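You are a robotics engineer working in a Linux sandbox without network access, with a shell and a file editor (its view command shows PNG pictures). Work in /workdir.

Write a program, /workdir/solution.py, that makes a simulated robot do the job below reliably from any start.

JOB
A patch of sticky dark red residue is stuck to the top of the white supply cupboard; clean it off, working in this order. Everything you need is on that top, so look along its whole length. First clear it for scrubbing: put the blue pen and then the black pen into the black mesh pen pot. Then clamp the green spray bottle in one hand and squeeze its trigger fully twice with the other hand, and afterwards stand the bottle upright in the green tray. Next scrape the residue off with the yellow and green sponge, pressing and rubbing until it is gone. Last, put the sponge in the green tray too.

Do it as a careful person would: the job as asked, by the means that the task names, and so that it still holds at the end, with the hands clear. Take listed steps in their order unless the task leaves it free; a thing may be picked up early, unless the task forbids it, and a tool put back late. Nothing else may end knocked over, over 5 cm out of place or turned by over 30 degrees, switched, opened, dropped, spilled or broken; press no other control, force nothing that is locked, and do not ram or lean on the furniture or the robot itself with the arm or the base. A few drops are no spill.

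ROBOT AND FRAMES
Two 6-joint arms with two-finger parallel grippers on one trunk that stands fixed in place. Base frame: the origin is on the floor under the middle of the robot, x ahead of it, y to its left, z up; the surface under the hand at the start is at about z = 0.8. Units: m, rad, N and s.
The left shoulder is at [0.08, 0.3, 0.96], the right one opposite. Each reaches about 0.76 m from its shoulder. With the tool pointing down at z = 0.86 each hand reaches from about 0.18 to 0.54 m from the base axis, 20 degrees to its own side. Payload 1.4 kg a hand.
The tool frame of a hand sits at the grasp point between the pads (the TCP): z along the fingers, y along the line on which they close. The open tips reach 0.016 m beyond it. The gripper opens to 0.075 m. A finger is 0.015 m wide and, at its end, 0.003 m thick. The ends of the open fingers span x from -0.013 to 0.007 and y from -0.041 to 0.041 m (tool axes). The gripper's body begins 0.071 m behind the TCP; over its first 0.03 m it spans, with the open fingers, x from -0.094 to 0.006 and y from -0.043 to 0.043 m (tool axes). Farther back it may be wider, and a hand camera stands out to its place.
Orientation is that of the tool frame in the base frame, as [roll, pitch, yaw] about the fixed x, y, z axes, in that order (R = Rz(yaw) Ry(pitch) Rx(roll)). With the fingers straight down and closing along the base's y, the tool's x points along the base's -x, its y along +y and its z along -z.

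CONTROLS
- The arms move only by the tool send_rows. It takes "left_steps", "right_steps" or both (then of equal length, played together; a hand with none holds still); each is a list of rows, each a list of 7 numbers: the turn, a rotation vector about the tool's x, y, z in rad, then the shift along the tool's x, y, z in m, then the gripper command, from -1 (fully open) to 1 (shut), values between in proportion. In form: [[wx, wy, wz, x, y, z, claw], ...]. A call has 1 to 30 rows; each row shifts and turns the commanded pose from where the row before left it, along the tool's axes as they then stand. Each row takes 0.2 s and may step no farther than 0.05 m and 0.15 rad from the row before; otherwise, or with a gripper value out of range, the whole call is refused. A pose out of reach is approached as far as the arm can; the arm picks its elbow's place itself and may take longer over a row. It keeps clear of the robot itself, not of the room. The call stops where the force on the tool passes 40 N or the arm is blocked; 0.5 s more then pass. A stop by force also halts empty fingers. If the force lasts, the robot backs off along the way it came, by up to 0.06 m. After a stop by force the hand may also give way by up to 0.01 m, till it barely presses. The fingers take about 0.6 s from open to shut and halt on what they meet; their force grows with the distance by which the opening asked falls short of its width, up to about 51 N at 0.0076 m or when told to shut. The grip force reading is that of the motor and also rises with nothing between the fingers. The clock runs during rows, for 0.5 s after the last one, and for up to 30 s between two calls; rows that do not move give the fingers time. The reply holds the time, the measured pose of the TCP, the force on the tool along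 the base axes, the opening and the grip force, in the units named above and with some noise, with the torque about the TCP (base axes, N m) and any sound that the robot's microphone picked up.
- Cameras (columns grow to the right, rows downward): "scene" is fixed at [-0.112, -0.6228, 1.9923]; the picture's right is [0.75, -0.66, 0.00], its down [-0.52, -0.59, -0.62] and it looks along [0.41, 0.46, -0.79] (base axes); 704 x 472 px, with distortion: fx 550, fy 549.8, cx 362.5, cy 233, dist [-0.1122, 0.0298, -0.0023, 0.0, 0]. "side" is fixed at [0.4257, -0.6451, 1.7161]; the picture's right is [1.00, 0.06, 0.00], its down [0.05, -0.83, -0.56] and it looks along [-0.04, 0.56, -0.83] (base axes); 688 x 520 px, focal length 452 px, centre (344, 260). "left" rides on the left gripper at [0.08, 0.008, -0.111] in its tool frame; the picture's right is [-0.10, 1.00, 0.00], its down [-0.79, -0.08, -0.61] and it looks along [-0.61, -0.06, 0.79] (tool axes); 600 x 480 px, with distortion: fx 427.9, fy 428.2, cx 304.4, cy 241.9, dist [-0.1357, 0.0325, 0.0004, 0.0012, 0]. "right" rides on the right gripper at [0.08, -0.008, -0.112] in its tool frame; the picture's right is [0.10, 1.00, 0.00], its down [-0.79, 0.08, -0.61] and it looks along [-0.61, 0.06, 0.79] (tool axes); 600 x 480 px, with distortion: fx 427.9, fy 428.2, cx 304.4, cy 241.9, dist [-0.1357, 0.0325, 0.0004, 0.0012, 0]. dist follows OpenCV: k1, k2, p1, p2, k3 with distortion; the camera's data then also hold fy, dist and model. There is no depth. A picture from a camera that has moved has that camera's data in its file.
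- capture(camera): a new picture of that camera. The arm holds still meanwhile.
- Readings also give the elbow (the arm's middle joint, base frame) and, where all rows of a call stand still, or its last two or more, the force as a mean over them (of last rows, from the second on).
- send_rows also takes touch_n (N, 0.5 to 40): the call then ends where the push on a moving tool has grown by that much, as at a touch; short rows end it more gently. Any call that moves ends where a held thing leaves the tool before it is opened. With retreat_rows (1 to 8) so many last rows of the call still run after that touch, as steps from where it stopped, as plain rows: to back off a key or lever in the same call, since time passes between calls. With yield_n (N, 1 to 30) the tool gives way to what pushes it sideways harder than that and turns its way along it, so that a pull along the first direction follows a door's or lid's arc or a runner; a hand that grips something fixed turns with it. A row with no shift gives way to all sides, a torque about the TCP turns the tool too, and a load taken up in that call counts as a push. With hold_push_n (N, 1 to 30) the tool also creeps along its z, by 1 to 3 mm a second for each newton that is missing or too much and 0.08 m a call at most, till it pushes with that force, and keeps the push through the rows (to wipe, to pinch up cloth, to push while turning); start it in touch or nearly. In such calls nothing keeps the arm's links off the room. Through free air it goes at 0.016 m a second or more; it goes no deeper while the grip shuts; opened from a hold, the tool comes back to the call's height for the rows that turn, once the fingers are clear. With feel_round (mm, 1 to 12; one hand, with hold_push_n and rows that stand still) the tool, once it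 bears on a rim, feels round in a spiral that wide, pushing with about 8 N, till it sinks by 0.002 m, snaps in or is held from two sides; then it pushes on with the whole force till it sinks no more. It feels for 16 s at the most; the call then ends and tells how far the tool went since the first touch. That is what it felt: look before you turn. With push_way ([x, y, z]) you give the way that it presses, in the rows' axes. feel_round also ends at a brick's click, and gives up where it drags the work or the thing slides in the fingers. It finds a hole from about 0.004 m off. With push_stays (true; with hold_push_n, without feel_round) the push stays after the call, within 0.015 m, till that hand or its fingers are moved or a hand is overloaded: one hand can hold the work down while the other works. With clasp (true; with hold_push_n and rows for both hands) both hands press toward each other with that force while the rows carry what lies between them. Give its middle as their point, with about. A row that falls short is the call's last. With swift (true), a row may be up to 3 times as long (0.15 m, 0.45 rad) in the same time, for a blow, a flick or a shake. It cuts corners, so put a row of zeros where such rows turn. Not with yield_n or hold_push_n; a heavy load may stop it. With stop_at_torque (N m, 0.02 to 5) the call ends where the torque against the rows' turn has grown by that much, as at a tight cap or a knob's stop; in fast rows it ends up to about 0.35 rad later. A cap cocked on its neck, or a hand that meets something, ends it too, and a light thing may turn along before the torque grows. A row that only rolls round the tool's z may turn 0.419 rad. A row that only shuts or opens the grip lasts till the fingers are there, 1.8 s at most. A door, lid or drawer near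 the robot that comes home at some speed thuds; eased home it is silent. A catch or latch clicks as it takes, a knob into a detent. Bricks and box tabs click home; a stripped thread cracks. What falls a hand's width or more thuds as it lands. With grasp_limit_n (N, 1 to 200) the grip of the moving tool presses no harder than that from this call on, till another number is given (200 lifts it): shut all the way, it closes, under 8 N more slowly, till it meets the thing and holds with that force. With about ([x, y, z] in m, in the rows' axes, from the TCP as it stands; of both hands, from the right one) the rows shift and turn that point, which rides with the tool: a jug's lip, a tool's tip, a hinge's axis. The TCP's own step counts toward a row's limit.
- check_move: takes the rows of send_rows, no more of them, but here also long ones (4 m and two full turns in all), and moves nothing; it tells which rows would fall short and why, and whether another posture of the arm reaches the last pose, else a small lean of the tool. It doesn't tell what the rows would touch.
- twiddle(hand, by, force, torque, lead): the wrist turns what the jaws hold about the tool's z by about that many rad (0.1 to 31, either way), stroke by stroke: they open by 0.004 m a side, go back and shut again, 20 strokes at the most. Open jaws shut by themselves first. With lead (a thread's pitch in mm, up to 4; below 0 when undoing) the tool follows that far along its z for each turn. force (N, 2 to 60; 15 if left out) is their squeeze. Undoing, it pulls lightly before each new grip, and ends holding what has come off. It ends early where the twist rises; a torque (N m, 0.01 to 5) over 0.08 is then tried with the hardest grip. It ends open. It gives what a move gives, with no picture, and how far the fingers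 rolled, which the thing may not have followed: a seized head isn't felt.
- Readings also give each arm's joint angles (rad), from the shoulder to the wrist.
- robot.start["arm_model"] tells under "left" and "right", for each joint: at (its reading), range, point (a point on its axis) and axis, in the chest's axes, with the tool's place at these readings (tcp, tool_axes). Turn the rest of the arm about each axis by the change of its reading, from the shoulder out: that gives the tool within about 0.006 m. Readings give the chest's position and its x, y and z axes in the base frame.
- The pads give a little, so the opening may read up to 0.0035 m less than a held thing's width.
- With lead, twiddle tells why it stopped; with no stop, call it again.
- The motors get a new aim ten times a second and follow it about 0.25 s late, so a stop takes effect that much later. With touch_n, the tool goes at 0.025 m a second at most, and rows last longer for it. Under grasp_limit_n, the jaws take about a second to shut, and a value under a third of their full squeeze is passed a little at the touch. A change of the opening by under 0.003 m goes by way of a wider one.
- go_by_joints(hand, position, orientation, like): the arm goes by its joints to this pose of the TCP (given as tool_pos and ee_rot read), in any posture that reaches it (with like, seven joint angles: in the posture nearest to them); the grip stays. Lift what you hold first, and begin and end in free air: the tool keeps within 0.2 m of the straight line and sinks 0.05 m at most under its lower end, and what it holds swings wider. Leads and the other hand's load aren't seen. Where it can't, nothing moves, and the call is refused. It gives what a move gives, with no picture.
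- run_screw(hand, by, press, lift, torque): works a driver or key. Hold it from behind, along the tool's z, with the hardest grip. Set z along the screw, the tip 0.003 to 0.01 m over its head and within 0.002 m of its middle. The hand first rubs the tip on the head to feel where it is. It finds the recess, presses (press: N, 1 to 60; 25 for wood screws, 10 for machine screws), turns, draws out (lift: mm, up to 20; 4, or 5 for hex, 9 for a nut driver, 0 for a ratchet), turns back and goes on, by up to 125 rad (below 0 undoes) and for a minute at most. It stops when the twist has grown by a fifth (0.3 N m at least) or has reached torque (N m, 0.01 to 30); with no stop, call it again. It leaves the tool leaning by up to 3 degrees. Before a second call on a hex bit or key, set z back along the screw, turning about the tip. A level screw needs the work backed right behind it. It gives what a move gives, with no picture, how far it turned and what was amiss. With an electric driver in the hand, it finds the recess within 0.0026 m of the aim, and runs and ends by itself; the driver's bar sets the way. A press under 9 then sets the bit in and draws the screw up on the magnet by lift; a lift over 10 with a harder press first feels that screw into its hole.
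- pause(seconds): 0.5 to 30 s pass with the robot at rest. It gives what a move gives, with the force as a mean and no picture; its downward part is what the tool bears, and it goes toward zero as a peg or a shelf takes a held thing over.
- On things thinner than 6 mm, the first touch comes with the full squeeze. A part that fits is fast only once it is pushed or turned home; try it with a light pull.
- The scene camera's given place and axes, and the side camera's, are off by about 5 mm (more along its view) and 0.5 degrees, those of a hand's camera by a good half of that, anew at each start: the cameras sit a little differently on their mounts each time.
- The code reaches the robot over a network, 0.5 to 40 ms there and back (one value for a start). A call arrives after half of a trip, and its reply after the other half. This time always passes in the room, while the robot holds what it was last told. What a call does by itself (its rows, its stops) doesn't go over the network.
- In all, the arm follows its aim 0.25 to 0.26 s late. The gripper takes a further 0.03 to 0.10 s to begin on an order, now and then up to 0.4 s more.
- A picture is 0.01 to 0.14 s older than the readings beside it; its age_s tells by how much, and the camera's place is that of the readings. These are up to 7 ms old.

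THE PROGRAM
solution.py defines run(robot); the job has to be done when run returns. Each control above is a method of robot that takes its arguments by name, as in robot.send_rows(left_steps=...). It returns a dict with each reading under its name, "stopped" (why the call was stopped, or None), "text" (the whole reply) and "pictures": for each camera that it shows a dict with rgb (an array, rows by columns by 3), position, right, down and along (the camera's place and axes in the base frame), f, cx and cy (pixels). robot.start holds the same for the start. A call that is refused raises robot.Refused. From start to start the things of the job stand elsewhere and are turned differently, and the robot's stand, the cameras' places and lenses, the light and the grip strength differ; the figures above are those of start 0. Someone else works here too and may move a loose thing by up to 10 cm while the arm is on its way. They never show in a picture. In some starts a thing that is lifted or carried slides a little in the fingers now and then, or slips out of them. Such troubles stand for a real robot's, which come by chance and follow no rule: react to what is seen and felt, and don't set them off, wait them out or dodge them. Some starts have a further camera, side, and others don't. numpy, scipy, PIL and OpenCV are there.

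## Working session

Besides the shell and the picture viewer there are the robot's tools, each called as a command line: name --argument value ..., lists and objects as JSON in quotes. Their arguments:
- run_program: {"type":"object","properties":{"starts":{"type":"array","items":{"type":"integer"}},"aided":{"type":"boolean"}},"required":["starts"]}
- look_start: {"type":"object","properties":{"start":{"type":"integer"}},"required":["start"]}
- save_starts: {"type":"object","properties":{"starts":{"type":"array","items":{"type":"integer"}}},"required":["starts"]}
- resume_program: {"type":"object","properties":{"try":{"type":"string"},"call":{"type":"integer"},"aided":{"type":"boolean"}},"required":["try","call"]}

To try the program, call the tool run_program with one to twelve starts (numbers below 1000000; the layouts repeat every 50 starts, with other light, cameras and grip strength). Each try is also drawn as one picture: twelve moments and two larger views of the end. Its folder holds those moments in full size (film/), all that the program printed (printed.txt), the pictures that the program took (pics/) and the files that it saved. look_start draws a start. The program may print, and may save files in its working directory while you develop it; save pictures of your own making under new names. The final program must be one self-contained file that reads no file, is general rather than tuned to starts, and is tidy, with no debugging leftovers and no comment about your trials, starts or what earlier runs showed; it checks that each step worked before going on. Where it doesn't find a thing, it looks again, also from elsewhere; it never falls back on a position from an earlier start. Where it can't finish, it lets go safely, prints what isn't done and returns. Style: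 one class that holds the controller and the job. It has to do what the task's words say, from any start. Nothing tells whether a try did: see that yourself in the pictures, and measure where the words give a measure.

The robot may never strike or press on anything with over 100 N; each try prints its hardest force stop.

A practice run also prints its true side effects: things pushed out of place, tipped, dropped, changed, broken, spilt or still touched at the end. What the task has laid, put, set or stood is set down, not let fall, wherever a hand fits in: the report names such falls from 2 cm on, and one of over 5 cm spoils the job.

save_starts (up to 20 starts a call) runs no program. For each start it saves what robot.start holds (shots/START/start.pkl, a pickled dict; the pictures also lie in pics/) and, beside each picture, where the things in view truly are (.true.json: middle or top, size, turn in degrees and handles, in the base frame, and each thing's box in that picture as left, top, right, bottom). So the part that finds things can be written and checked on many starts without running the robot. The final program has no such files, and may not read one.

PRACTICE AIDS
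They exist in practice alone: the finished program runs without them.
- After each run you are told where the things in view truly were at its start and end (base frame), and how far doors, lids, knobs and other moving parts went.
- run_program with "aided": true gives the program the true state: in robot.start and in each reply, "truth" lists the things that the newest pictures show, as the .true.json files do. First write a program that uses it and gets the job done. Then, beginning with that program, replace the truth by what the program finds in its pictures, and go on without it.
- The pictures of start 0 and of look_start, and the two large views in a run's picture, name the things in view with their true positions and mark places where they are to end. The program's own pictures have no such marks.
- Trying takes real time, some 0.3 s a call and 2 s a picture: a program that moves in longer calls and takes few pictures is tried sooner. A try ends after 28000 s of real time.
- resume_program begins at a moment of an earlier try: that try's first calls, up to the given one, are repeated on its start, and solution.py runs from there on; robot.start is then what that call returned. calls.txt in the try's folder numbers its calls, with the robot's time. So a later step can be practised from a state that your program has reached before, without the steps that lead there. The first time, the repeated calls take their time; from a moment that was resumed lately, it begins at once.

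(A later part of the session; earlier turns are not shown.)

View /workdir/view/a.png

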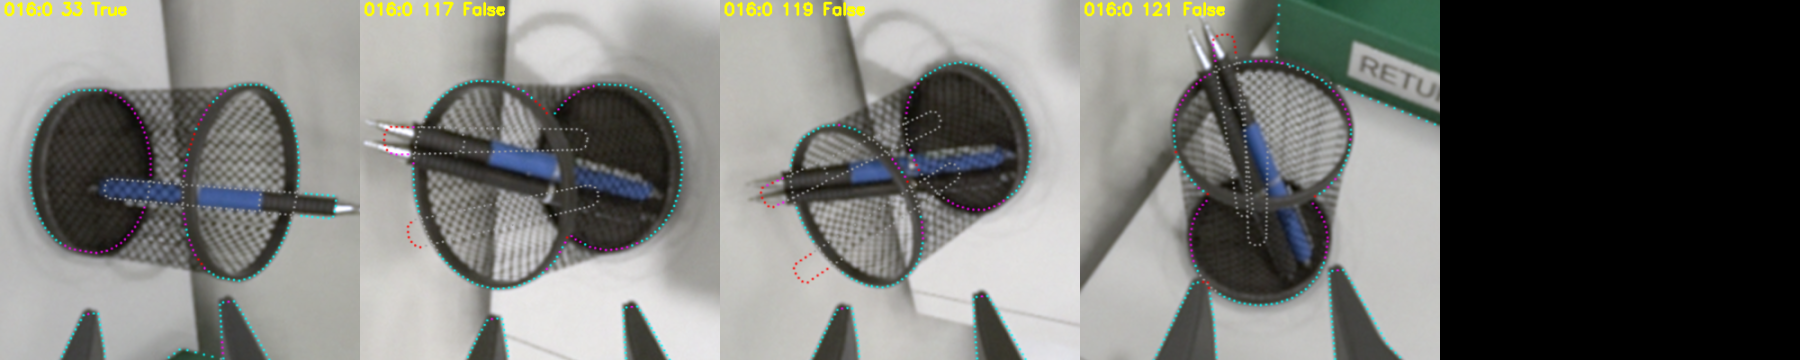

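```bash
cd /workdir; ls; ls tools src; wc -l src/*.py; cat src/a_head.py
```

```text
__pycache__
pics
runs
shots
solution.py
src
start0
tools
view
src:
a_head.py
b_see.py
c_move.py
d_job.py
z_dev.py

tools:
base.py
build.sh
coll.py
dv.py
evalu.py
exp1.py
exp2.py
exp3.py
exp4.py
exp5.py
fit2.py
fit3.py
fitcam.py
kin.py
mont.py
rect.py
replay.py
show.py
showlog.py
x_all.py
x_bottle.py
x_pens.py
x_sponge.py
x_survey.py
  420 src/a_head.py
  310 src/b_see.py
  228 src/c_move.py
  511 src/d_job.py
   46 src/z_dev.py
 1515 total
"""Clear the cupboard top, work the spray bottle and scrub off the residue.

Things are found by fitting the outlines of simple solid models to the pictures. One
Kalman filter holds their places together with the errors of the arms and cameras, so
every look both locates a thing and calibrates the hand that is about to take it.
Poses are 4x4 matrices in the base frame; most helpers also take stacks of them.
"""
from itertools import chain
from types import SimpleNamespace

import cv2
import numpy as np
from scipy.spatial.transform import Rotation

TOP = 0.8                                   # height of the cupboard top
AREA = np.array([[0.24, -0.56], [0.80, 0.44]])  # where things are looked for
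SIDES = {'left': 1.0, 'right': -1.0}
OTHER = {'left': 'right', 'right': 'left'}
FULL_OPENING = 0.075
TRIES = 6                                   # attempts at each step of the job
PRESS = 6.0                                 # N with which the sponge is pressed on

# Uncertainties of a pose: three of its turn (rad) and three of its place (m).
ANYWHERE = (0.002, 0.002, 0.5, 0.05, 0.05, 0.0005)
NUDGED = (0.002, 0.002, 0.15, 0.015, 0.015, 0.0005)
GRIPPED = (0.03, 0.05, 0.03, 0.004, 0.002, 0.004)
SLIPPED = (0.03, 0.2, 0.03, 0.012, 0.002, 0.012)
LEANING = (0.1, 0.1, 0.1, 0.006, 0.006, 0.004)


def require(condition, trouble):
    if not condition:
        raise RuntimeError(trouble)


# ---------------------------------------------------------------- poses

def turn(axis, angle):
    """A turn about x, y or z (axis 0, 1 or 2)."""
    pose = np.tile(np.eye(4), np.shape(angle) + (1, 1))
    i, j = (axis + 1) % 3, (axis + 2) % 3
    pose[..., i, i] = pose[..., j, j] = np.cos(angle)
    pose[..., j, i] = np.sin(angle)
    pose[..., i, j] = -pose[..., j, i]
    return pose


def shift(x, y, z):
    offset = np.stack(np.broadcast_arrays(x, y, z), -1)
    pose = np.tile(np.eye(4), offset.shape[:-1] + (1, 1))
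    pose[..., :3, 3] = offset
    return pose


def pose_of(twist):
    """The pose given by a rotation vector and a shift."""
    twist = np.array(twist, float)
    pose = shift(twist[..., 3], twist[..., 4], twist[..., 5])
    rotation = Rotation.from_rotvec(twist[..., :3].reshape(-1, 3)).as_matrix()
    pose[..., :3, :3] = rotation.reshape(twist.shape[:-1] + (3, 3))
    return pose


def between(start, end):
    """The rotation vector and shift that lead from one pose to another, in the first one's axes."""
    pose = np.linalg.inv(start) @ end
    rotation = Rotation.from_matrix(pose[..., :3, :3].reshape(-1, 3, 3)).as_rotvec()
    return np.concatenate([rotation.reshape(pose.shape[:-2] + (3,)), pose[..., :3, 3]], -1)


def carry(pose, points):
    """Points, taken from a pose's own frame into the frame it is given in."""
    return np.asarray(points) @ np.swapaxes(pose[..., :3, :3], -1, -2) + pose[..., None, :3, 3]


def moved(before, after):
    """Whether two poses of a thing differ by more than the errors of seeing it."""
    change = between(before, after)
    return np.linalg.norm(change[:3]) > 0.25 or np.linalg.norm(change[3:]) > 0.025


def resting(pose, height):
    """A pose set level at this height."""
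    return shift(*pose[:2, 3], height) @ turn(2, heading(pose))


def pointing(origins, directions):
    """Poses whose x axes lie along these directions."""
    x, y, z = np.moveaxis(directions, -1, 0)
    return shift(*np.moveaxis(origins, -1, 0)) @ turn(2, np.arctan2(y, x)) @ turn(1, np.arctan2(-z, np.hypot(x, y)))


def heading(pose):
    return np.arctan2(pose[..., 1, 0], pose[..., 0, 0])


def wrap(angle):
    return (angle + np.pi) % (2 * np.pi) - np.pi


# ---------------------------------------------------------------- the arms

LOWEST = np.array([-2.0, -1.536, 0.55, -1.536, -1.536, -2.059])
HIGHEST = np.array([2.0, 2.059, 3.054, 1.536, 1.536, 2.059])
UPPER_ARM, FOREARM, KINK, WRIST = 0.264, np.hypot(0.245, 0.06), np.arctan2(0.06, 0.245), 0.074
TCP = shift(0.044, 0, 0.1663)
STIFFNESS = np.array([80, 80, 80, 10, 10, 10])                     # N m per rad
FRICTION = np.array([0.003, 0.004, 0.006, 0.005, 0.003, 0.003])    # how far a joint trails its command
NO_LOAD = np.zeros((2, 3))
PARKED = np.array([1.2, -0.5, 1.7, 1.0, 0, 0])


def arm_base(hand):
    return shift(0.06, 0.3 * SIDES[hand], 0.96)


def arm_frames(base, q):
    """The frames of upper arm, forearm, wrist, palm and tool."""
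    upper = base @ turn(2, q[..., 0]) @ shift(0.02, 0, 0) @ turn(1, q[..., 1])
    fore = upper @ shift(0, 0, UPPER_ARM) @ turn(1, q[..., 2])
    wrist = fore @ shift(-0.06, 0, 0.245) @ turn(1, q[..., 3])
    palm = wrist @ shift(0, 0, WRIST) @ turn(0, q[..., 4])
    return [upper, fore, wrist, palm, palm @ turn(2, q[..., 5]) @ TCP]


def forward(hand, q):
    return arm_frames(arm_base(hand), q)[-1]


def inverse(hand, pose):
    """The elbow-up joint angles for a tool pose; out of reach they pass the elbow's limit."""
    palm = np.linalg.inv(arm_base(hand)) @ pose @ np.linalg.inv(TCP)
    swing = np.arctan2(palm[..., 1, 3], palm[..., 0, 3])
    palm = turn(2, -swing) @ palm
    pitch = wrap(np.arctan2(palm[..., 0, 2], palm[..., 2, 2]) - 2.3) + 2.3
    out = palm[..., 0, 3] - 0.02 - WRIST * np.sin(pitch)
    up = palm[..., 2, 3] - WRIST * np.cos(pitch)
    cosine = (out ** 2 + up ** 2 - UPPER_ARM ** 2 - FOREARM ** 2) / (2 * UPPER_ARM * FOREARM)
    bend = np.arccos(np.clip(cosine, -1, 1))
    shoulder = np.arctan2(out, up) - np.arctan2(FOREARM * np.sin(bend), UPPER_ARM + FOREARM * np.cos(bend))
    return np.stack([swing, shoulder, bend + KINK, pitch - shoulder - bend - KINK,
                     np.arcsin(np.clip(-palm[..., 1, 2], -1, 1)),
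                     np.arctan2(palm[..., 1, 0], palm[..., 1, 1])], -1)


def slack(q):
    """How far the joints are from their nearest limit."""
    return np.minimum(q - LOWEST, HIGHEST - q).min(-1)


# Spheres (x, y, z, radius) that cover the robot, each in the frame of its link.
LINK_SPHERES = [np.array([(0, 0, z, 0.042) for z in (0.05, 0.1, 0.15, 0.2)] + [(0, 0, 0.264, 0.052)]),
                np.array([(-0.04, 0, 0.02, 0.045)] + [(-0.06, 0, z, 0.038) for z in (0.06, 0.11, 0.16, 0.2)]
                         + [(-0.06, 0, 0.245, 0.046)]),
                np.array([(-0.03, 0, 0.03, 0.04), (-0.066, 0, 0.074, 0.044)]),
                np.array([(0, 0, 0, 0.038)])]
PALM_SPHERES = np.array([(x, y, -0.084, 0.019) for x in (-0.01, -0.044, -0.078) for y in (-0.028, 0, 0.028)]
                        + [(x, 0, -0.123, 0.011) for x in (0, 0.02, 0.04, 0.06)]
                        + [(-0.044, 0, -0.115, 0.034), (-0.044, 0, -0.145, 0.034),
                           (-0.08, 0, -0.112, 0.022), (0.087, 0, -0.121, 0.024)])
FINGER_SPHERES = np.array([(-0.001, 0.002, 0.01, 0.007), (-0.002, 0.003, 0, 0.007), (-0.013, 0.003, -0.003, 0.007),
                           (-0.003, 0.006, -0.014, 0.009), (-0.021, 0.006, -0.015, 0.009)]
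                          + [(x, 0.009, -0.032, 0.011) for x in (-0.005, -0.022, -0.039)]
                          + [(x, 0.013, -0.055, 0.015) for x in (-0.008, -0.032, -0.056, -0.08)])
BEFORE_FINGERS = sum(map(len, LINK_SPHERES)) + len(PALM_SPHERES)
TRUNK_SPHERES = np.array([(-0.04, 0, z, 0.04) for z in np.arange(0.9, 1.5, 0.05)])


def hand_spheres(opening):
    finger = FINGER_SPHERES + (0, opening / 2, 0, 0)
    return np.vstack([PALM_SPHERES, finger, finger * (1, -1, 1, 1)])


# ---------------------------------------------------------------- shapes of things

GREEN, YELLOW, ORANGE, BLUE, DARK, PLAIN = range(6)
# Hue range (degrees) and least saturation of each colour, in white-balanced log ratios.
HUES = [(184, 246, 0.28), (262, 290, 0.42), (274, 312, 0.5), (104, 162, 0.23)]


def drum(*levels):
    """Corner points of a solid with elliptic sections, each (z, half length, half width)."""
    angles = np.linspace(0, 2 * np.pi, 24, endpoint=False)
    return np.vstack([np.c_[a * np.cos(angles), b * np.sin(angles), np.full(24, z)] for z, a, b in levels])


def rod(start, end, radius):
    return drum(*[(x, radius, radius) for x in np.linspace(start, end, 4)])[::3, [2, 0, 1]]


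def slab(length, width, bottom, top, rounding):
    angles = np.radians([a + b for a in (0, 90, 180, 270) for b in (1, 30, 60, 89)])
    rim = np.c_[np.cos(angles), np.sin(angles)]
    rim = np.sign(rim) * (length / 2 - rounding, width / 2 - rounding) + rounding * rim
    rim = np.vstack([rim, np.linspace(rim[3::4], np.roll(rim, -4, 0)[::4], 6)[1:-1].reshape(-1, 2)])
    return np.vstack([np.c_[rim, np.full(len(rim), z)] for z in (bottom, top)])


def plate(width, *profile):
    """Corner points of a solid with the given (x, z) profile."""
    return np.array([(x, y, z) for x, z in profile for y in (-width / 2, width / 2)])


def kind(parts, grain, symmetry, hull=None, clear=()):
    """A sort of thing: its convex coloured parts, the first being the one it is searched by; the
    grain of that search; the turn in degrees after which it looks the same; its hull, if it is
    see-through; and points beside it that are never dark."""
    return SimpleNamespace(parts=parts, grain=grain, turns=np.radians(np.arange(0, symmetry, 7.5)),
                           cover=parts if hull is None else [(DARK, hull)], clear=np.reshape(clear, (-1, 3)))


def gripper(opening):
    """The gripper as its own camera sees it."""
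    sections = np.array([[(0.005, 0, z), (0.005, thick, z), (back, 0, z), (back, thick / 3, z)]
                         for z, thick, back in ((0.0155, 0.003, -0.004), (0.009, 0.0045, -0.0115),
                                                (-0.012, 0.0085, -0.026), (-0.05, 0.0245, -0.053),
                                                (-0.064, 0.026, -0.062))]) + (0, opening / 2, 0)
    fingers = [(DARK, piece.reshape(-1, 3) * (1, side, 1))
               for side in (-1, 1) for piece in (sections[:3], sections[2:])]
    return kind(fingers + [(PLAIN, slab(0.024, 0.124, -0.085, -0.06, 0.002))], 0.001, 360)


PEN_ENDS = [(x, 0, 0) for x in (-0.095, -0.078, 0.078, 0.095)]
THINGS = {
    'tray': kind([(GREEN, slab(0.2, 0.26, 0, 0.05, 0.002))], 0.01, 180),
    'bottle': kind([(GREEN, drum((0.001, 0.038, 0.024), (0.008, 0.041, 0.026), (0.082, 0.041, 0.026),
                                (0.096, 0.037, 0.024), (0.143, 0.0135, 0.0135))),
                    (GREEN, drum((0.143, 0.013, 0.013), (0.164, 0.013, 0.013))),
                    (ORANGE, drum((0.164, 0.016, 0.016), (0.183, 0.016, 0.016))),
                    (ORANGE, drum((0.183, 0.01, 0.01), (0.195, 0.01, 0.01))),
                    (ORANGE, plate(0.014, (0.044, 0.207), (0.058, 0.207), (0.058, 0.222), (0.044, 0.222))),
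                    (ORANGE, plate(0.012, (0.033, 0.195), (0.041, 0.195), (0.0465, 0.175), (0.0385, 0.175))),
                    (ORANGE, plate(0.012, (0.0385, 0.175), (0.0465, 0.175), (0.044, 0.157), (0.038, 0.157))),
                    (PLAIN, plate(0.026, (-0.041, 0.195), (0.044, 0.195), (0.044, 0.225), (-0.035, 0.225))),
                    (PLAIN, plate(0.024, (-0.041, 0.195), (-0.018, 0.195), (-0.034, 0.183), (-0.041, 0.185)))],
                   0.004, 360),
    'sponge': kind([(GREEN, slab(0.09, 0.06, 0.024, 0.0315, 0.008)), (YELLOW, slab(0.09, 0.06, 0.001, 0.024, 0.008))],
                   0.004, 180),
    'wiper': kind([(BLUE, slab(0.112, 0.05, 0.006, 0.0275, 0.004))], 0.004, 180),
    'pot': kind([(DARK, drum((0, 0.039, 0.039), (0.008, 0.039, 0.039))),
                 (DARK, drum((0.093, 0.04, 0.04), (0.098, 0.04, 0.04)))],
                0.003, 1, drum((0, 0.04, 0.04), (0.098, 0.04, 0.04))),
    'blue pen': kind([(BLUE, rod(-0.061, 0.02, 0.0048)), (DARK, rod(0.02, 0.053, 0.005))], 0.0035, 360),
    'black pen': kind([(DARK, rod(-0.057, 0.057, 0.0049))], 0.0035, 180, clear=PEN_ENDS),
}


# Spheres (x, y, z, radius) round the things that are carried.
BULK = {'pen': [(x, 0, 0, 0.006) for x in np.linspace(-0.065, 0.065, 9)],
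        'sponge': [(x, y, 0.016, 0.017) for x in (-0.032, 0, 0.032) for y in (-0.017, 0.017)],
        'bottle': [(x, 0, z, 0.027) for x in (-0.017, 0.017) for z in (0.024, 0.055, 0.09)]
        + [(x, 0, 0.21, 0.016) for x in (-0.028, 0, 0.025, 0.045)] + [(0, 0, 0.135, 0.022), (0, 0, 0.172, 0.017)]}


def block(pose, corners, rounded=False):
    """The box round some points as an obstacle: its inverse pose, half sizes and corner radius."""
    low, high = np.min(corners, 0), np.max(corners, 0)
    radius = min(high[:2] - low[:2]) / 2 * rounded
    return np.linalg.inv(pose @ shift(*(low + high) / 2)), (high - low) / 2 - (radius, radius, 0), radius


def gaps(points, blocks):
    """The distance of each point from the nearest block."""
    poses, halves, radii = map(np.array, zip(*blocks))
    local = (points @ poses[:, :3, :3].reshape(-1, 3).T).reshape(points.shape[:-1] + (-1, 3)) + poses[:, :3, 3]
    x, y, z = np.moveaxis(np.abs(local) - halves, -1, 0)

    def corner(a, b):
        return np.hypot(np.maximum(a, 0), np.maximum(b, 0)) + np.minimum(np.maximum(a, b), 0)

    return corner(corner(x, y) - radii, z).min(-1)


# ---------------------------------------------------------------- pictures

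def camera_pose(picture):
    return np.vstack([np.transpose([picture[key] for key in ('right', 'down', 'along', 'position')]), (0, 0, 0, 1)])


def ramp(value, low, high):
    return np.clip((value - low) / (high - low), 0, 1)


def colour_maps(rgb):
    """How well each pixel of a white-balanced picture matches each colour, from 0 to 1."""
    smooth = cv2.GaussianBlur(rgb, (0, 0), 0.7)
    red, green, blue = np.moveaxis(np.log(smooth + 0.04), -1, 0)
    hue = np.degrees(np.arctan2(green - blue, green - red)) + 180
    saturation = np.hypot(red - green, blue - green)
    maps = [ramp(hue, low - 4, low + 4) * ramp(hue, high + 4, high - 4) * ramp(saturation, least - 0.1, least + 0.1)
            for low, high, least in HUES]
    darkness = np.interp(smooth.max(-1), (0.08, 0.3, 0.6), (1.3, 0.7, 0))
    maps.append(darkness * (1 - np.max([maps[GREEN], maps[BLUE]], 0)))
    return np.array(maps, np.float32)


def project(view, points):
    """The pixels of points given in the camera's frame."""
    return view.centre + view.focal * points[..., :2] / np.maximum(points[..., 2:], 1e-3)


def sample(image, pixels):
    """Interpolated values of an image at a table of pixels; NaN outside it."""
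    return cv2.remap(image, pixels.astype(np.float32), None, cv2.INTER_LINEAR, borderValue=(np.nan,) * 4)


def lookup(maps, colours, pixels):
    columns = np.clip(np.rint(pixels[..., 0]), 0, maps.shape[2] - 1).astype(int)
    rows = np.clip(np.rint(pixels[..., 1]), 0, maps.shape[1] - 1).astype(int)
    return maps[colours, rows, columns]


def silhouettes(view, parts, pose):
    """For each part in front of the camera, far ones first: depth, colour, outline points and their pixels."""
    found = []
    for colour, corners in parts:
        points = carry(pose, corners)
        ahead = points[:, 2] > np.maximum(0.01, 0.25 * np.abs(points[:, :2]).max(1))
        if ahead.sum() >= 4:
            pixels = project(view, points[ahead]).astype(np.float32)
            hull = cv2.convexHull(pixels, returnPoints=False)[:, 0]
            depth = np.linalg.norm(points.mean(0))
            found.append((depth, colour, corners[ahead][hull], pixels[hull]))
    return sorted(found, key=lambda part: -part[0])


def fill(image, pixels, value):
    cv2.fillConvexPoly(image, np.rint(pixels * 8).astype(np.int32), value, shift=3)


def outline(view, parts, pose, spacing):
    """Points on the colour borders of a thing at a pose in the camera's frame, with their outward normals."""
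    shapes = silhouettes(view, parts, pose)
    label = np.zeros((1,) + view.rgb.shape[:2], np.uint8)
    points, normals, owners = [np.zeros((0, 3))], [np.zeros((0, 2))], [np.zeros(0, int)]
    for number, (_, colour, corners, pixels) in enumerate(shapes, 1):
        fill(label[0], pixels, number)
        sides = np.roll(pixels, -1, 0) - pixels
        lengths = np.linalg.norm(sides, axis=1) + 1e-6
        ends = np.cumsum(lengths)
        if colour != PLAIN:
            along = np.arange(spacing / 2, ends[-1], max(spacing, ends[-1] / 150))
            side = np.searchsorted(ends, along)
            share = 1 - (ends[side] - along) / lengths[side]
            points.append(corners[side] + share[:, None] * (np.roll(corners, -1, 0) - corners)[side])
            normals.append(sides[side, ::-1] * (1, -1) / lengths[side, None])
            owners.append(np.full(len(side), number))
    points, normals, owners = map(np.concatenate, (points, normals, owners))
    pixels = project(view, carry(pose, points))
    colours = np.array([-1] + [shape[1] for shape in shapes])
    inner, outer = (lookup(label, 0, pixels + step * normals) for step in (-1, 2.5))
    keep = (inner <= owners) & ((colours[outer] != colours[owners]) | (outer == owners))
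    return SimpleNamespace(points=points[keep], pixels=pixels[keep], normals=normals[keep],
                           colours=colours[owners][keep], count=int(keep.sum()))


def sideways(radius, step):
    """A grid of shifts across a camera's view, short ones first."""
    steps = np.arange(-int(radius / step), int(radius / step) + 1) * step
    shifts = np.stack(np.meshgrid(steps, steps, 0), -1).reshape(-1, 3)
    return shifts[np.argsort(np.linalg.norm(shifts, axis=1))]


def best_shift(view, maps, thing, pose, shifts):
    """Of these shifts of a pose in the camera's frame, the one that lays the outline best on its colours."""
    grain = max(thing.grain * view.focal / max(carry(pose, thing.parts[0][1])[:, 2].mean(), 0.08), 1.5)
    rim = outline(view, thing.parts, pose, 2.5 * grain)
    if rim.count < 5:
        return SimpleNamespace(score=0, pose=pose, grain=grain)
    pixels = project(view, carry(pose, rim.points) + shifts[:, None])
    inner, outer = (lookup(maps, rim.colours, pixels + side * grain * rim.normals) for side in (-1, 1))
    scores = np.nan_to_num(inner - outer, nan=0.1).mean(1)
    beyond = lookup(maps, DARK, project(view, carry(pose, thing.clear) + shifts[:, None]))
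    scores -= 0.2 * np.nan_to_num(beyond, nan=0.2).sum(1)
    return SimpleNamespace(score=scores.max(), pose=shift(*shifts[scores.argmax()]) @ pose, grain=grain)


def edges(view, maps, rim, reach, unit=1.0):
    """How many pixels along each normal the matching edge lies (NaN if none), and which points are in sight."""
    steps = np.arange(-reach - 2, reach + 3)
    pixels = rim.pixels[:, None] + unit * steps[:, None] * rim.normals[:, None]
    member = lookup(maps, rim.colours[:, None], pixels)
    contrast = member[:, :-4] - member[:, 4:]
    rgb = sample(view.rgb, pixels)
    slope = np.nan_to_num(np.linalg.norm(rgb[:, 2:] - rgb[:, :-2], axis=-1))
    score = slope[:, 1:-1] * (contrast > 0.25) * np.nan_to_num(contrast) / (1 + (steps[2:-2] / reach) ** 2)
    best, rows = score.argmax(1), np.arange(rim.count)
    before, peak, after = (slope[rows, best + k] for k in range(3))
    fine = np.clip((after - before) / np.maximum(4 * peak - 2 * before - 2 * after, 1e-6), -1, 1)
    return np.where(score[rows, best] > 0, unit * (best - reach + fine), np.nan), ~np.isnan(contrast[:, reach])


def fit_outline(view, maps, parts, prior, spread, pose, reach):
    """Refine a pose in the camera's frame on the picture's edges, given a prior pose and its covariance."""
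    prior_weight = np.linalg.inv(spread)
    unit = np.clip(0.0006 * view.focal / np.linalg.norm(carry(pose, parts[0][1]).mean(0)), 1, 2.5)
    for reach in np.rint(np.geomspace(max(reach / unit, 3), 3, 7)).astype(int):
        rim = outline(view, parts, pose, 3)
        if rim.count < 10:
            return None
        offsets, in_sight = edges(view, maps, rim, reach, unit)
        x, y, z = carry(pose, rim.points).T
        slopes = np.c_[rim.normals, -(rim.normals[:, 0] * x + rim.normals[:, 1] * y) / z] @ pose[:3, :3]
        slopes = np.c_[np.cross(rim.points, slopes), slopes] * view.focal / z[:, None]
        noise = np.hypot(0.8, 0.0006 * view.focal / z)
        found = ~np.isnan(offsets)
        offsets, step = np.nan_to_num(offsets), np.zeros(6)
        for scale in unit * reach / np.arange(1, 4):
            weights = found / noise ** 2 / (1 + ((offsets - slopes @ step) / np.maximum(scale, noise)) ** 2) ** 2
            weights *= min(1, 25 / max(found.sum(), 1))
            weight = slopes.T * weights @ slopes + prior_weight
            step = np.linalg.solve(weight, slopes.T * weights @ offsets - prior_weight @ between(prior, pose))
        pose = pose @ pose_of(step)
    agree = found & (np.abs(offsets - slopes @ step) < 1.3 * noise)
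    moved = between(prior, pose)
    return SimpleNamespace(pose=pose, spread=np.linalg.inv(weight), surprise=moved @ prior_weight @ moved,
                           support=agree.sum() / max((in_sight | agree).sum(), 10), seen=in_sight.mean(),
                           count=in_sight.sum())
```

```bash
cd /workdir; cat src/b_see.py
```

```text
class Cleaner:
    """The controller of both arms, and the job."""

    def __init__(self, robot):
        self.robot, self.reply = robot, robot.start
        self.cameras = [name for name in ('scene', 'side') if name in robot.start['pictures']]
        self.command = {hand: self.reading(hand) for hand in SIDES}
        self.target = {hand: self.joints(hand) for hand in SIDES}
        self.opening = {hand: FULL_OPENING for hand in SIDES}
        self.load = {hand: NO_LOAD for hand in SIDES}             # the force the hand exerts, and where
        self.trim = {hand: np.zeros(6) for hand in SIDES}
        self.drift = {hand: np.zeros(6) for hand in SIDES}        # the way each joint last moved
        self.holder = {}      # name: the hand that holds the thing
        self.places = {}      # name: the pose that its estimate is counted from, in the tool frame if held
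        self.mount = {hand: np.linalg.inv(self.reading(hand)) @ camera_pose(robot.start['pictures'][hand])
                      for hand in SIDES}
        self.white = {}
        self.view = None
        self.potted, self.squeezes, self.residue = set(), 0, None
        self.last_look = dict(self.target)
        self.viewpoints = []
        self.rng = np.random.default_rng(0)
        degree = np.radians(1)
        spreads = {name: [1.0] * 6 for name in THINGS}
        spreads.update({camera: [0.4 * degree] * 3 + [0.004, 0.004, 0.008] for camera in self.cameras})
        for hand in SIDES:
            spreads[hand, 'joints'] = degree * np.array([0.7, 2.2, 2.5, 2.8, 1.5, 2.0])
            spreads[hand, 'flex'] = [degree] * 3
            spreads[hand, 'base'] = [0.5 * degree] * 3 + [0.003] * 3
            spreads[hand, 'tool'] = [0.7 * degree] * 3 + [0.004] * 3
            spreads[hand, 'play'] = [0.45 * degree] * 3 + [0.0025] * 3
        ends = np.cumsum([len(spread) for spread in spreads.values()])
        self.slot = {key: slice(end - len(spreads[key]), end) for key, end in zip(spreads, ends)}
        self.variances = np.concatenate(list(spreads.values())) ** 2
        self.state, self.covariance = np.zeros(ends[-1]), np.diag(self.variances)

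    # ------------------------------------------------------------ what is known

    def joints(self, hand):
        q, sign = self.reply[hand + '_joint angles'], -SIDES[hand]
        return np.array([sign * q[0], q[1], q[3], q[4], sign * (q[5] - np.pi / 2), sign * q[6]])

    def reading(self, hand):
        rotation = Rotation.from_euler('xyz', self.reply[hand + '_ee_rot']).as_rotvec()
        return pose_of([*rotation, *self.reply[hand + '_tool_pos']])

    def nearness(self, hand, q):
        """How much of the play seen at the hand's last look still holds at these joint angles."""
        return np.exp(-np.linalg.norm(q - self.last_look[hand], axis=-1) / 1.2)

    def frames(self, hand, q, state=None):
        """Where the links truly are when the motors read these angles."""
        state = self.state if state is None else state
        offsets, flex, base, tool, play = (state[..., self.slot[hand, part]]
                                           for part in ('joints', 'flex', 'base', 'tool', 'play'))
        levers = np.sin(np.cumsum(q[..., 1:4], -1) - (0, KINK, 0)) @ [[0.5, 0, 0], [0.35, 0.7, 0], [0.15, 0.3, 1]]
        bent = q + offsets + (flex * levers) @ np.eye(6)[1:4]
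        frames = arm_frames(arm_base(hand) @ pose_of(base), bent)
        return frames[:-1] + [frames[-1] @ pose_of(tool + play * self.nearness(hand, q)[..., None])]

    def tool(self, hand):
        return self.frames(hand, self.joints(hand))[-1]

    def pose(self, name, state=None):
        state = self.state if state is None else state
        origin = shift(*self.places[name][:3, 3])
        pose = origin @ pose_of(state[..., self.slot[name]]) @ np.linalg.inv(origin) @ self.places[name]
        hand = self.holder.get(name)
        return self.frames(hand, self.joints(hand), state)[-1] @ pose if hand else pose

    def in_hand(self, name):
        return np.linalg.inv(self.tool(self.holder[name])) @ self.pose(name)

    def assume(self, name, pose, spread=ANYWHERE):
        """Start a thing's estimate afresh, this uncertain in turn and place."""
        slot = self.slot[name]
        self.places[name], self.state[slot] = pose, 0
        self.covariance[slot] = self.covariance[:, slot] = 0
        self.covariance[slot, slot] = np.diag(np.square(spread))

    def memory(self):
        return dict(self.places), self.state.copy(), self.covariance.copy()

    def wall(self):
        """The wall lies no nearer than the backs of the things that stand before it."""
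        if 'tray' not in self.places:
            return AREA[1, 0]
        return max(carry(self.pose(name), THINGS[name].cover[0][1])[:, 0].max()
                   for name in ('tray', 'pot') if name in self.places)

    def spheres(self, hand, q, extra=None):
        """Centres and radii of the spheres round an arm, its hand and any further ones in the tool frame."""
        groups = LINK_SPHERES + [hand_spheres(self.opening[hand]) if extra is None else extra]
        centres = [carry(frame, group[:, :3]) for frame, group in zip(self.frames(hand, q), groups)]
        return np.concatenate(centres, -2), np.concatenate([group[:, 3] for group in groups])

    # ------------------------------------------------------------ seeing

    def eye(self, view, state=None):
        """The true pose of the camera that took a view."""
        state = self.state if state is None else state
        if view.camera in SIDES:
            return self.frames(view.camera, self.joints(view.camera), state)[-1] @ self.mount[view.camera]
        return view.given @ pose_of(state[..., self.slot[view.camera]])

    def capture(self, camera):
        """A new picture, freed of lens distortion and colour cast."""
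        picture = self.robot.capture(camera=camera)['pictures'][camera]
        view = SimpleNamespace(camera=camera, given=camera_pose(picture), rgb=np.array(picture['rgb'], np.float32),
                               focal=picture['f'], centre=np.array([picture['cx'], picture['cy']]))
        if picture.get('dist') is not None:
            view.focal *= 0.93
            lens, ideal = (np.array([[fx, 0, picture['cx']], [0, fy, picture['cy']], [0, 0, 1]])
                           for fx, fy in ((picture['f'], picture.get('fy', picture['f'])), (view.focal, view.focal)))
            source = cv2.initUndistortRectifyMap(lens, np.array(picture['dist'], float), None, ideal,
                                                 view.rgb.shape[1::-1], cv2.CV_32FC2)[0]
            view.rgb = sample(view.rgb, source)
        view.rgb[[0, -1]] = view.rgb[:, [0, -1]] = np.nan
        first = camera not in self.white
        for hand in SIDES:
            keep, slot = self.nearness(hand, self.joints(hand)), self.slot[hand, 'play']
            self.state[slot] *= keep
            self.covariance[slot] *= keep
            self.covariance[:, slot] *= keep
            self.covariance[slot, slot] += np.diag((1 - keep ** 2) * self.variances[slot])
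            self.last_look[hand] = self.joints(hand)
        top = sample(view.rgb, self.top_pixels(view, np.mgrid[0.33:0.7:0.01, -0.42:0.32:0.01].T)).reshape(-1, 3)
        top = top[~np.isnan(top[:, 0])]
        if first or len(top) > 1000:
            top = top if len(top) > 50 else np.nan_to_num(view.rgb).reshape(-1, 3)
            self.white[camera] = np.median(top[top.sum(1) >= np.percentile(top.sum(1), 80)], 0)
        view.rgb /= self.white[camera]
        view.maps = colour_maps(view.rgb)
        if first and camera in SIDES:
            self.fit_mount(view)
        return view

    def fit_mount(self, view):
        """Correct where a hand's camera sits by the fingers that it sees."""
        prior = np.linalg.inv(self.mount[view.camera])
        fingers = gripper(self.reply[view.camera + '_opening'])
        start = best_shift(view, view.maps, fingers, prior, sideways(0.008, 0.0007)).pose
        spread = np.diag(np.square([0.004] * 3 + [0.002] * 3))
        fit = fit_outline(view, view.maps, fingers.parts, prior, spread, start, 10)
        if fit and fit.support > 0.4:
            self.mount[view.camera] = np.linalg.inv(fit.pose)

    def top_pixels(self, view, xy, height=TOP):
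        """The pixels at which a view shows these points of a level plane."""
        points = np.concatenate([xy, np.full(xy.shape[:-1] + (1,), height)], -1)
        return project(view, carry(np.linalg.inv(self.eye(view)), points))

    def cover(self, view, skip=None):
        """Depth and colour, pixel by pixel, of the robot and of the known things but one."""
        to_camera = np.linalg.inv(self.eye(view))
        shapes = []
        for name in self.places.keys() - {skip}:
            shapes += [(depth + 10 * (name == 'tray'), colour, pixels) for depth, colour, _, pixels
                       in silhouettes(view, THINGS[name].cover, to_camera @ self.pose(name))]
        balls = [TRUNK_SPHERES] + [np.column_stack(self.spheres(hand, self.joints(hand)))
                                   for hand in SIDES if hand != view.camera]
        balls = np.vstack(balls)
        centres = carry(to_camera, balls[:, :3])
        discs = carry(pointing(centres, centres), balls[:, 3, None, None] * rod(0, 0, 1.05)[:8])
        shapes += [(np.linalg.norm(disc[0]), DARK, project(view, disc)) for disc in discs if disc[:, 2].min() > 0.02]
        if view.camera in SIDES:
            parts = gripper(self.reply[view.camera + '_opening']).parts
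            shapes += [(0, DARK, part[3]) for part in silhouettes(view, parts, np.linalg.inv(self.mount[view.camera]))]
        depths = np.full(view.rgb.shape[:2], 99, np.float32)
        colours = np.full(view.rgb.shape[:2], PLAIN, np.uint8)
        for depth, colour, pixels in sorted(shapes, key=lambda shape: -shape[0]):
            fill(depths, pixels, float(depth))
            fill(colours, pixels, colour)
        return cv2.erode(depths, np.ones((5, 5))), colours

    def evidence(self, view, name, depth):
        """The colour maps without what hides a thing at this depth or looks like it."""
        depths, colours = self.cover(view, name)
        maps = view.maps.copy()
        for colour in {part[0] for part in THINGS[name].parts} - {PLAIN}:
            alike = cv2.dilate((colours == colour).astype(np.uint8), np.ones((5, 5)))
            maps[colour, (depths < depth) | (alike > 0)] = np.nan
        return maps

    def expect(self, view, name):
        """A thing's pose in the camera's frame, its covariance, and the filter's gain for it."""
        states = self.state + np.vstack([np.zeros(len(self.state)), 1e-5 * np.eye(len(self.state))])
        poses = np.linalg.inv(self.eye(view, states)) @ self.pose(name, states)
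        slopes = between(poses[0], poses[1:]).T / 1e-5
        spread = slopes @ self.covariance @ slopes.T + np.diag(np.square([0.002] * 3 + [0.0004] * 3))
        return poses[0], spread, self.covariance @ slopes.T @ np.linalg.inv(spread)

    def absorb(self, view, name, fit):
        """Update the filter with a fitted pose."""
        prior, spread, gain = self.expect(view, name)
        self.state += gain @ between(prior, fit.pose)
        self.state += gain @ between(np.linalg.inv(self.eye(view)) @ self.pose(name), fit.pose)
        self.covariance -= gain @ (spread - fit.spread) @ gain.T

    def refit(self, view, name, maps):
        """The best fit of a thing within the uncertainty of its estimate, or None."""
        thing = THINGS[name]
        prior, spread, _ = self.expect(view, name)
        radius = np.clip(3 * np.sqrt(np.linalg.eigvalsh(spread[3:, 3:])[-1]), 0.01, 0.07)
        guess = best_shift(view, maps, thing, prior, sideways(radius, 0.7 * thing.grain))
        fits = [fit_outline(view, maps, thing.parts, prior, spread, pose, 2 * guess.grain)
                for pose in (prior, guess.pose)]
        fits = [fit for fit in fits if fit and fit.count >= 15 and fit.seen > 0.15 and fit.surprise < 30]
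        return max(fits, key=lambda fit: fit.support - fit.surprise / 200, default=None)

    def track(self, view, name):
        """Look for a thing at and near its estimate: True if seen, False if missing, None if out of sight."""
        pose = np.linalg.inv(self.eye(view)) @ self.pose(name)
        maps = self.evidence(view, name, np.linalg.norm(carry(pose, THINGS[name].parts[0][1]).mean(0)))
        rim = outline(view, THINGS[name].parts, pose, 3)
        in_sight = ~np.isnan(lookup(maps, rim.colours, rim.pixels))
        if in_sight.sum() < max(15, 0.15 * rim.count):
            return None
        fit = self.refit(view, name, maps)
        support = fit.support if fit else 0
        if support < 0.8 and name not in self.potted:
            saved, held = self.memory(), name in self.holder
            self.assume(name, self.in_hand(name) if held else self.pose(name), SLIPPED if held else NUDGED)
            loose = self.refit(view, name, maps)
            if loose and loose.support > max(support + 0.2, 0.7) and loose.seen > 0.35:
                fit, support = loose, loose.support
            else:
                self.places, self.state, self.covariance = saved
        if support > 0.55:
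            self.absorb(view, name, fit)
            return True
        if best_shift(view, maps, THINGS[name], pose, np.zeros((1, 3))).score > 0.1 + 0.5 * in_sight.mean():
            return True
        return False if in_sight.mean() > 0.5 else None

    def guesses(self, view, name, maps):
        """Rough poses at which a view may show a thing resting on the top."""
        thing, eye = THINGS[name], self.eye(view)
        colour, corners = thing.parts[0]
        middle, lift = corners.mean(0), TOP - min(corners[:, 2].min(), 0)
        (near, right), (far, left) = AREA
        grid = np.mgrid[near:far:thing.grain, right:left:thing.grain].T
        shown = sample(maps[colour], self.top_pixels(view, grid, lift + middle[2])) > 0.5
        shown = cv2.dilate(shown.astype(np.uint8), np.ones((3, 3) if 'pen' in name else (9, 9)))
        points = grid[(shown > 0) & (grid[..., 0] < self.wall() - 0.03)]
        cells = np.floor(points / 0.2) @ (1, 100)
        found = []
        for cell in np.unique(cells):
            centre = points[cells == cell].mean(0)
            shifts = (points[cells == cell] - centre) @ eye[:2, :3]
            poses = np.linalg.inv(eye) @ shift(*centre, lift) @ turn(2, thing.turns) @ shift(*-middle[:2], 0)
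            found += [best_shift(view, maps, thing, pose, shifts) for pose in poses]
        return [guess for guess in found if guess.score > 0.3]

    def adopt(self, view, name, maps, guesses, spread, least):
        """Fit the best of these guesses, and start the thing's estimate afresh if one has enough support."""
        saved, eye, found = self.memory(), self.eye(view), []
        for guess in sorted(guesses, key=lambda guess: -guess.score)[:5]:
            self.assume(name, eye @ guess.pose, spread)
            prior, covariance, _ = self.expect(view, name)
            fit = fit_outline(view, maps, THINGS[name].parts, prior, covariance, prior, 3 * guess.grain)
            if fit and fit.seen > 0.55 and fit.support > least and fit.surprise < 25:
                found.append((guess.score + fit.support, eye @ guess.pose, fit))
        self.places, self.state, self.covariance = saved
        if found:
            _, pose, fit = max(found, key=lambda entry: entry[0])
            self.assume(name, pose, spread)
            self.absorb(view, name, fit)
        return bool(found)

    def search(self, view, name):
        """Look for a thing all over the top."""
        maps = self.evidence(view, name, 9)
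        return self.adopt(view, name, maps, self.guesses(view, name, maps), ANYWHERE, 0.68)

    def search_pot(self, view, name):
        """Look for a pen that leans in the pot, and start its estimate afresh if it is there."""
        thing, eye = THINGS[name], self.eye(view)
        maps = self.evidence(view, name, 0.05)
        ring = drum((0, 1, 1))
        feet = np.vstack([0.03 * ring[::2], 0.015 * ring[::4], [(0, 0, 0)]])[:, None] + (0, 0, 0.004)
        ways = 0.032 * ring + (0, 0, 0.098) - feet
        ways /= np.linalg.norm(ways, axis=-1, keepdims=True)
        middles = self.pose('pot')[:3, 3] + feet + 0.066 * ways
        poses = pointing(middles, ways * np.sign(self.pose(name)[2, 0])).reshape(-1, 4, 4)
        guesses = [best_shift(view, maps, thing, pose, np.zeros((1, 3))) for pose in np.linalg.inv(eye) @ poses]
        return self.adopt(view, name, maps, guesses, LEANING, 0.45)

    def look(self, camera, wanted=()):
        """Take a picture and update all it shows; the names of the things seen."""
        self.view = view = self.capture(camera)
        names = [name for name in THINGS if name not in self.potted and (name != 'sponge' or name not in self.holder)]
        found = {name: self.track(view, name) for name in names if name in self.places}
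        for name in names:
            if name not in self.holder and (found.get(name, False) is False or (name in wanted and not found[name])):
                found[name] = self.search(view, name)
        return {name for name in found if found[name]}

    def redness(self, grid, step):
        """How much redder than its surroundings the last view shows the top at each point; NaN where hidden."""
        pixels = self.top_pixels(self.view, grid)
        rgb, depths = sample(self.view.rgb, pixels), sample(self.cover(self.view)[0], pixels)
        margin = np.ones((int(0.012 / step) | 1,) * 2)
        shown = cv2.erode(((depths > 50) & ~np.isnan(rgb[..., 0])).astype(np.uint8), margin) > 0
        logs = np.log(cv2.GaussianBlur(np.nan_to_num(rgb), (0, 0), 1.2) + 0.04)
        tints = []
        for tint in (logs[..., 0] - logs[..., 1], logs[..., 1] - logs[..., 2]):
            tint = np.where(shown, tint, np.median(tint[shown]) if shown.any() else 0)
            tints.append(tint - (cv2.medianBlur(np.clip(500 * tint + 128, 0, 255).astype(np.uint8), 51) - 127.5) / 500)
        return np.where(shown, tints[0] - np.maximum(tints[1], 0), np.nan)
```

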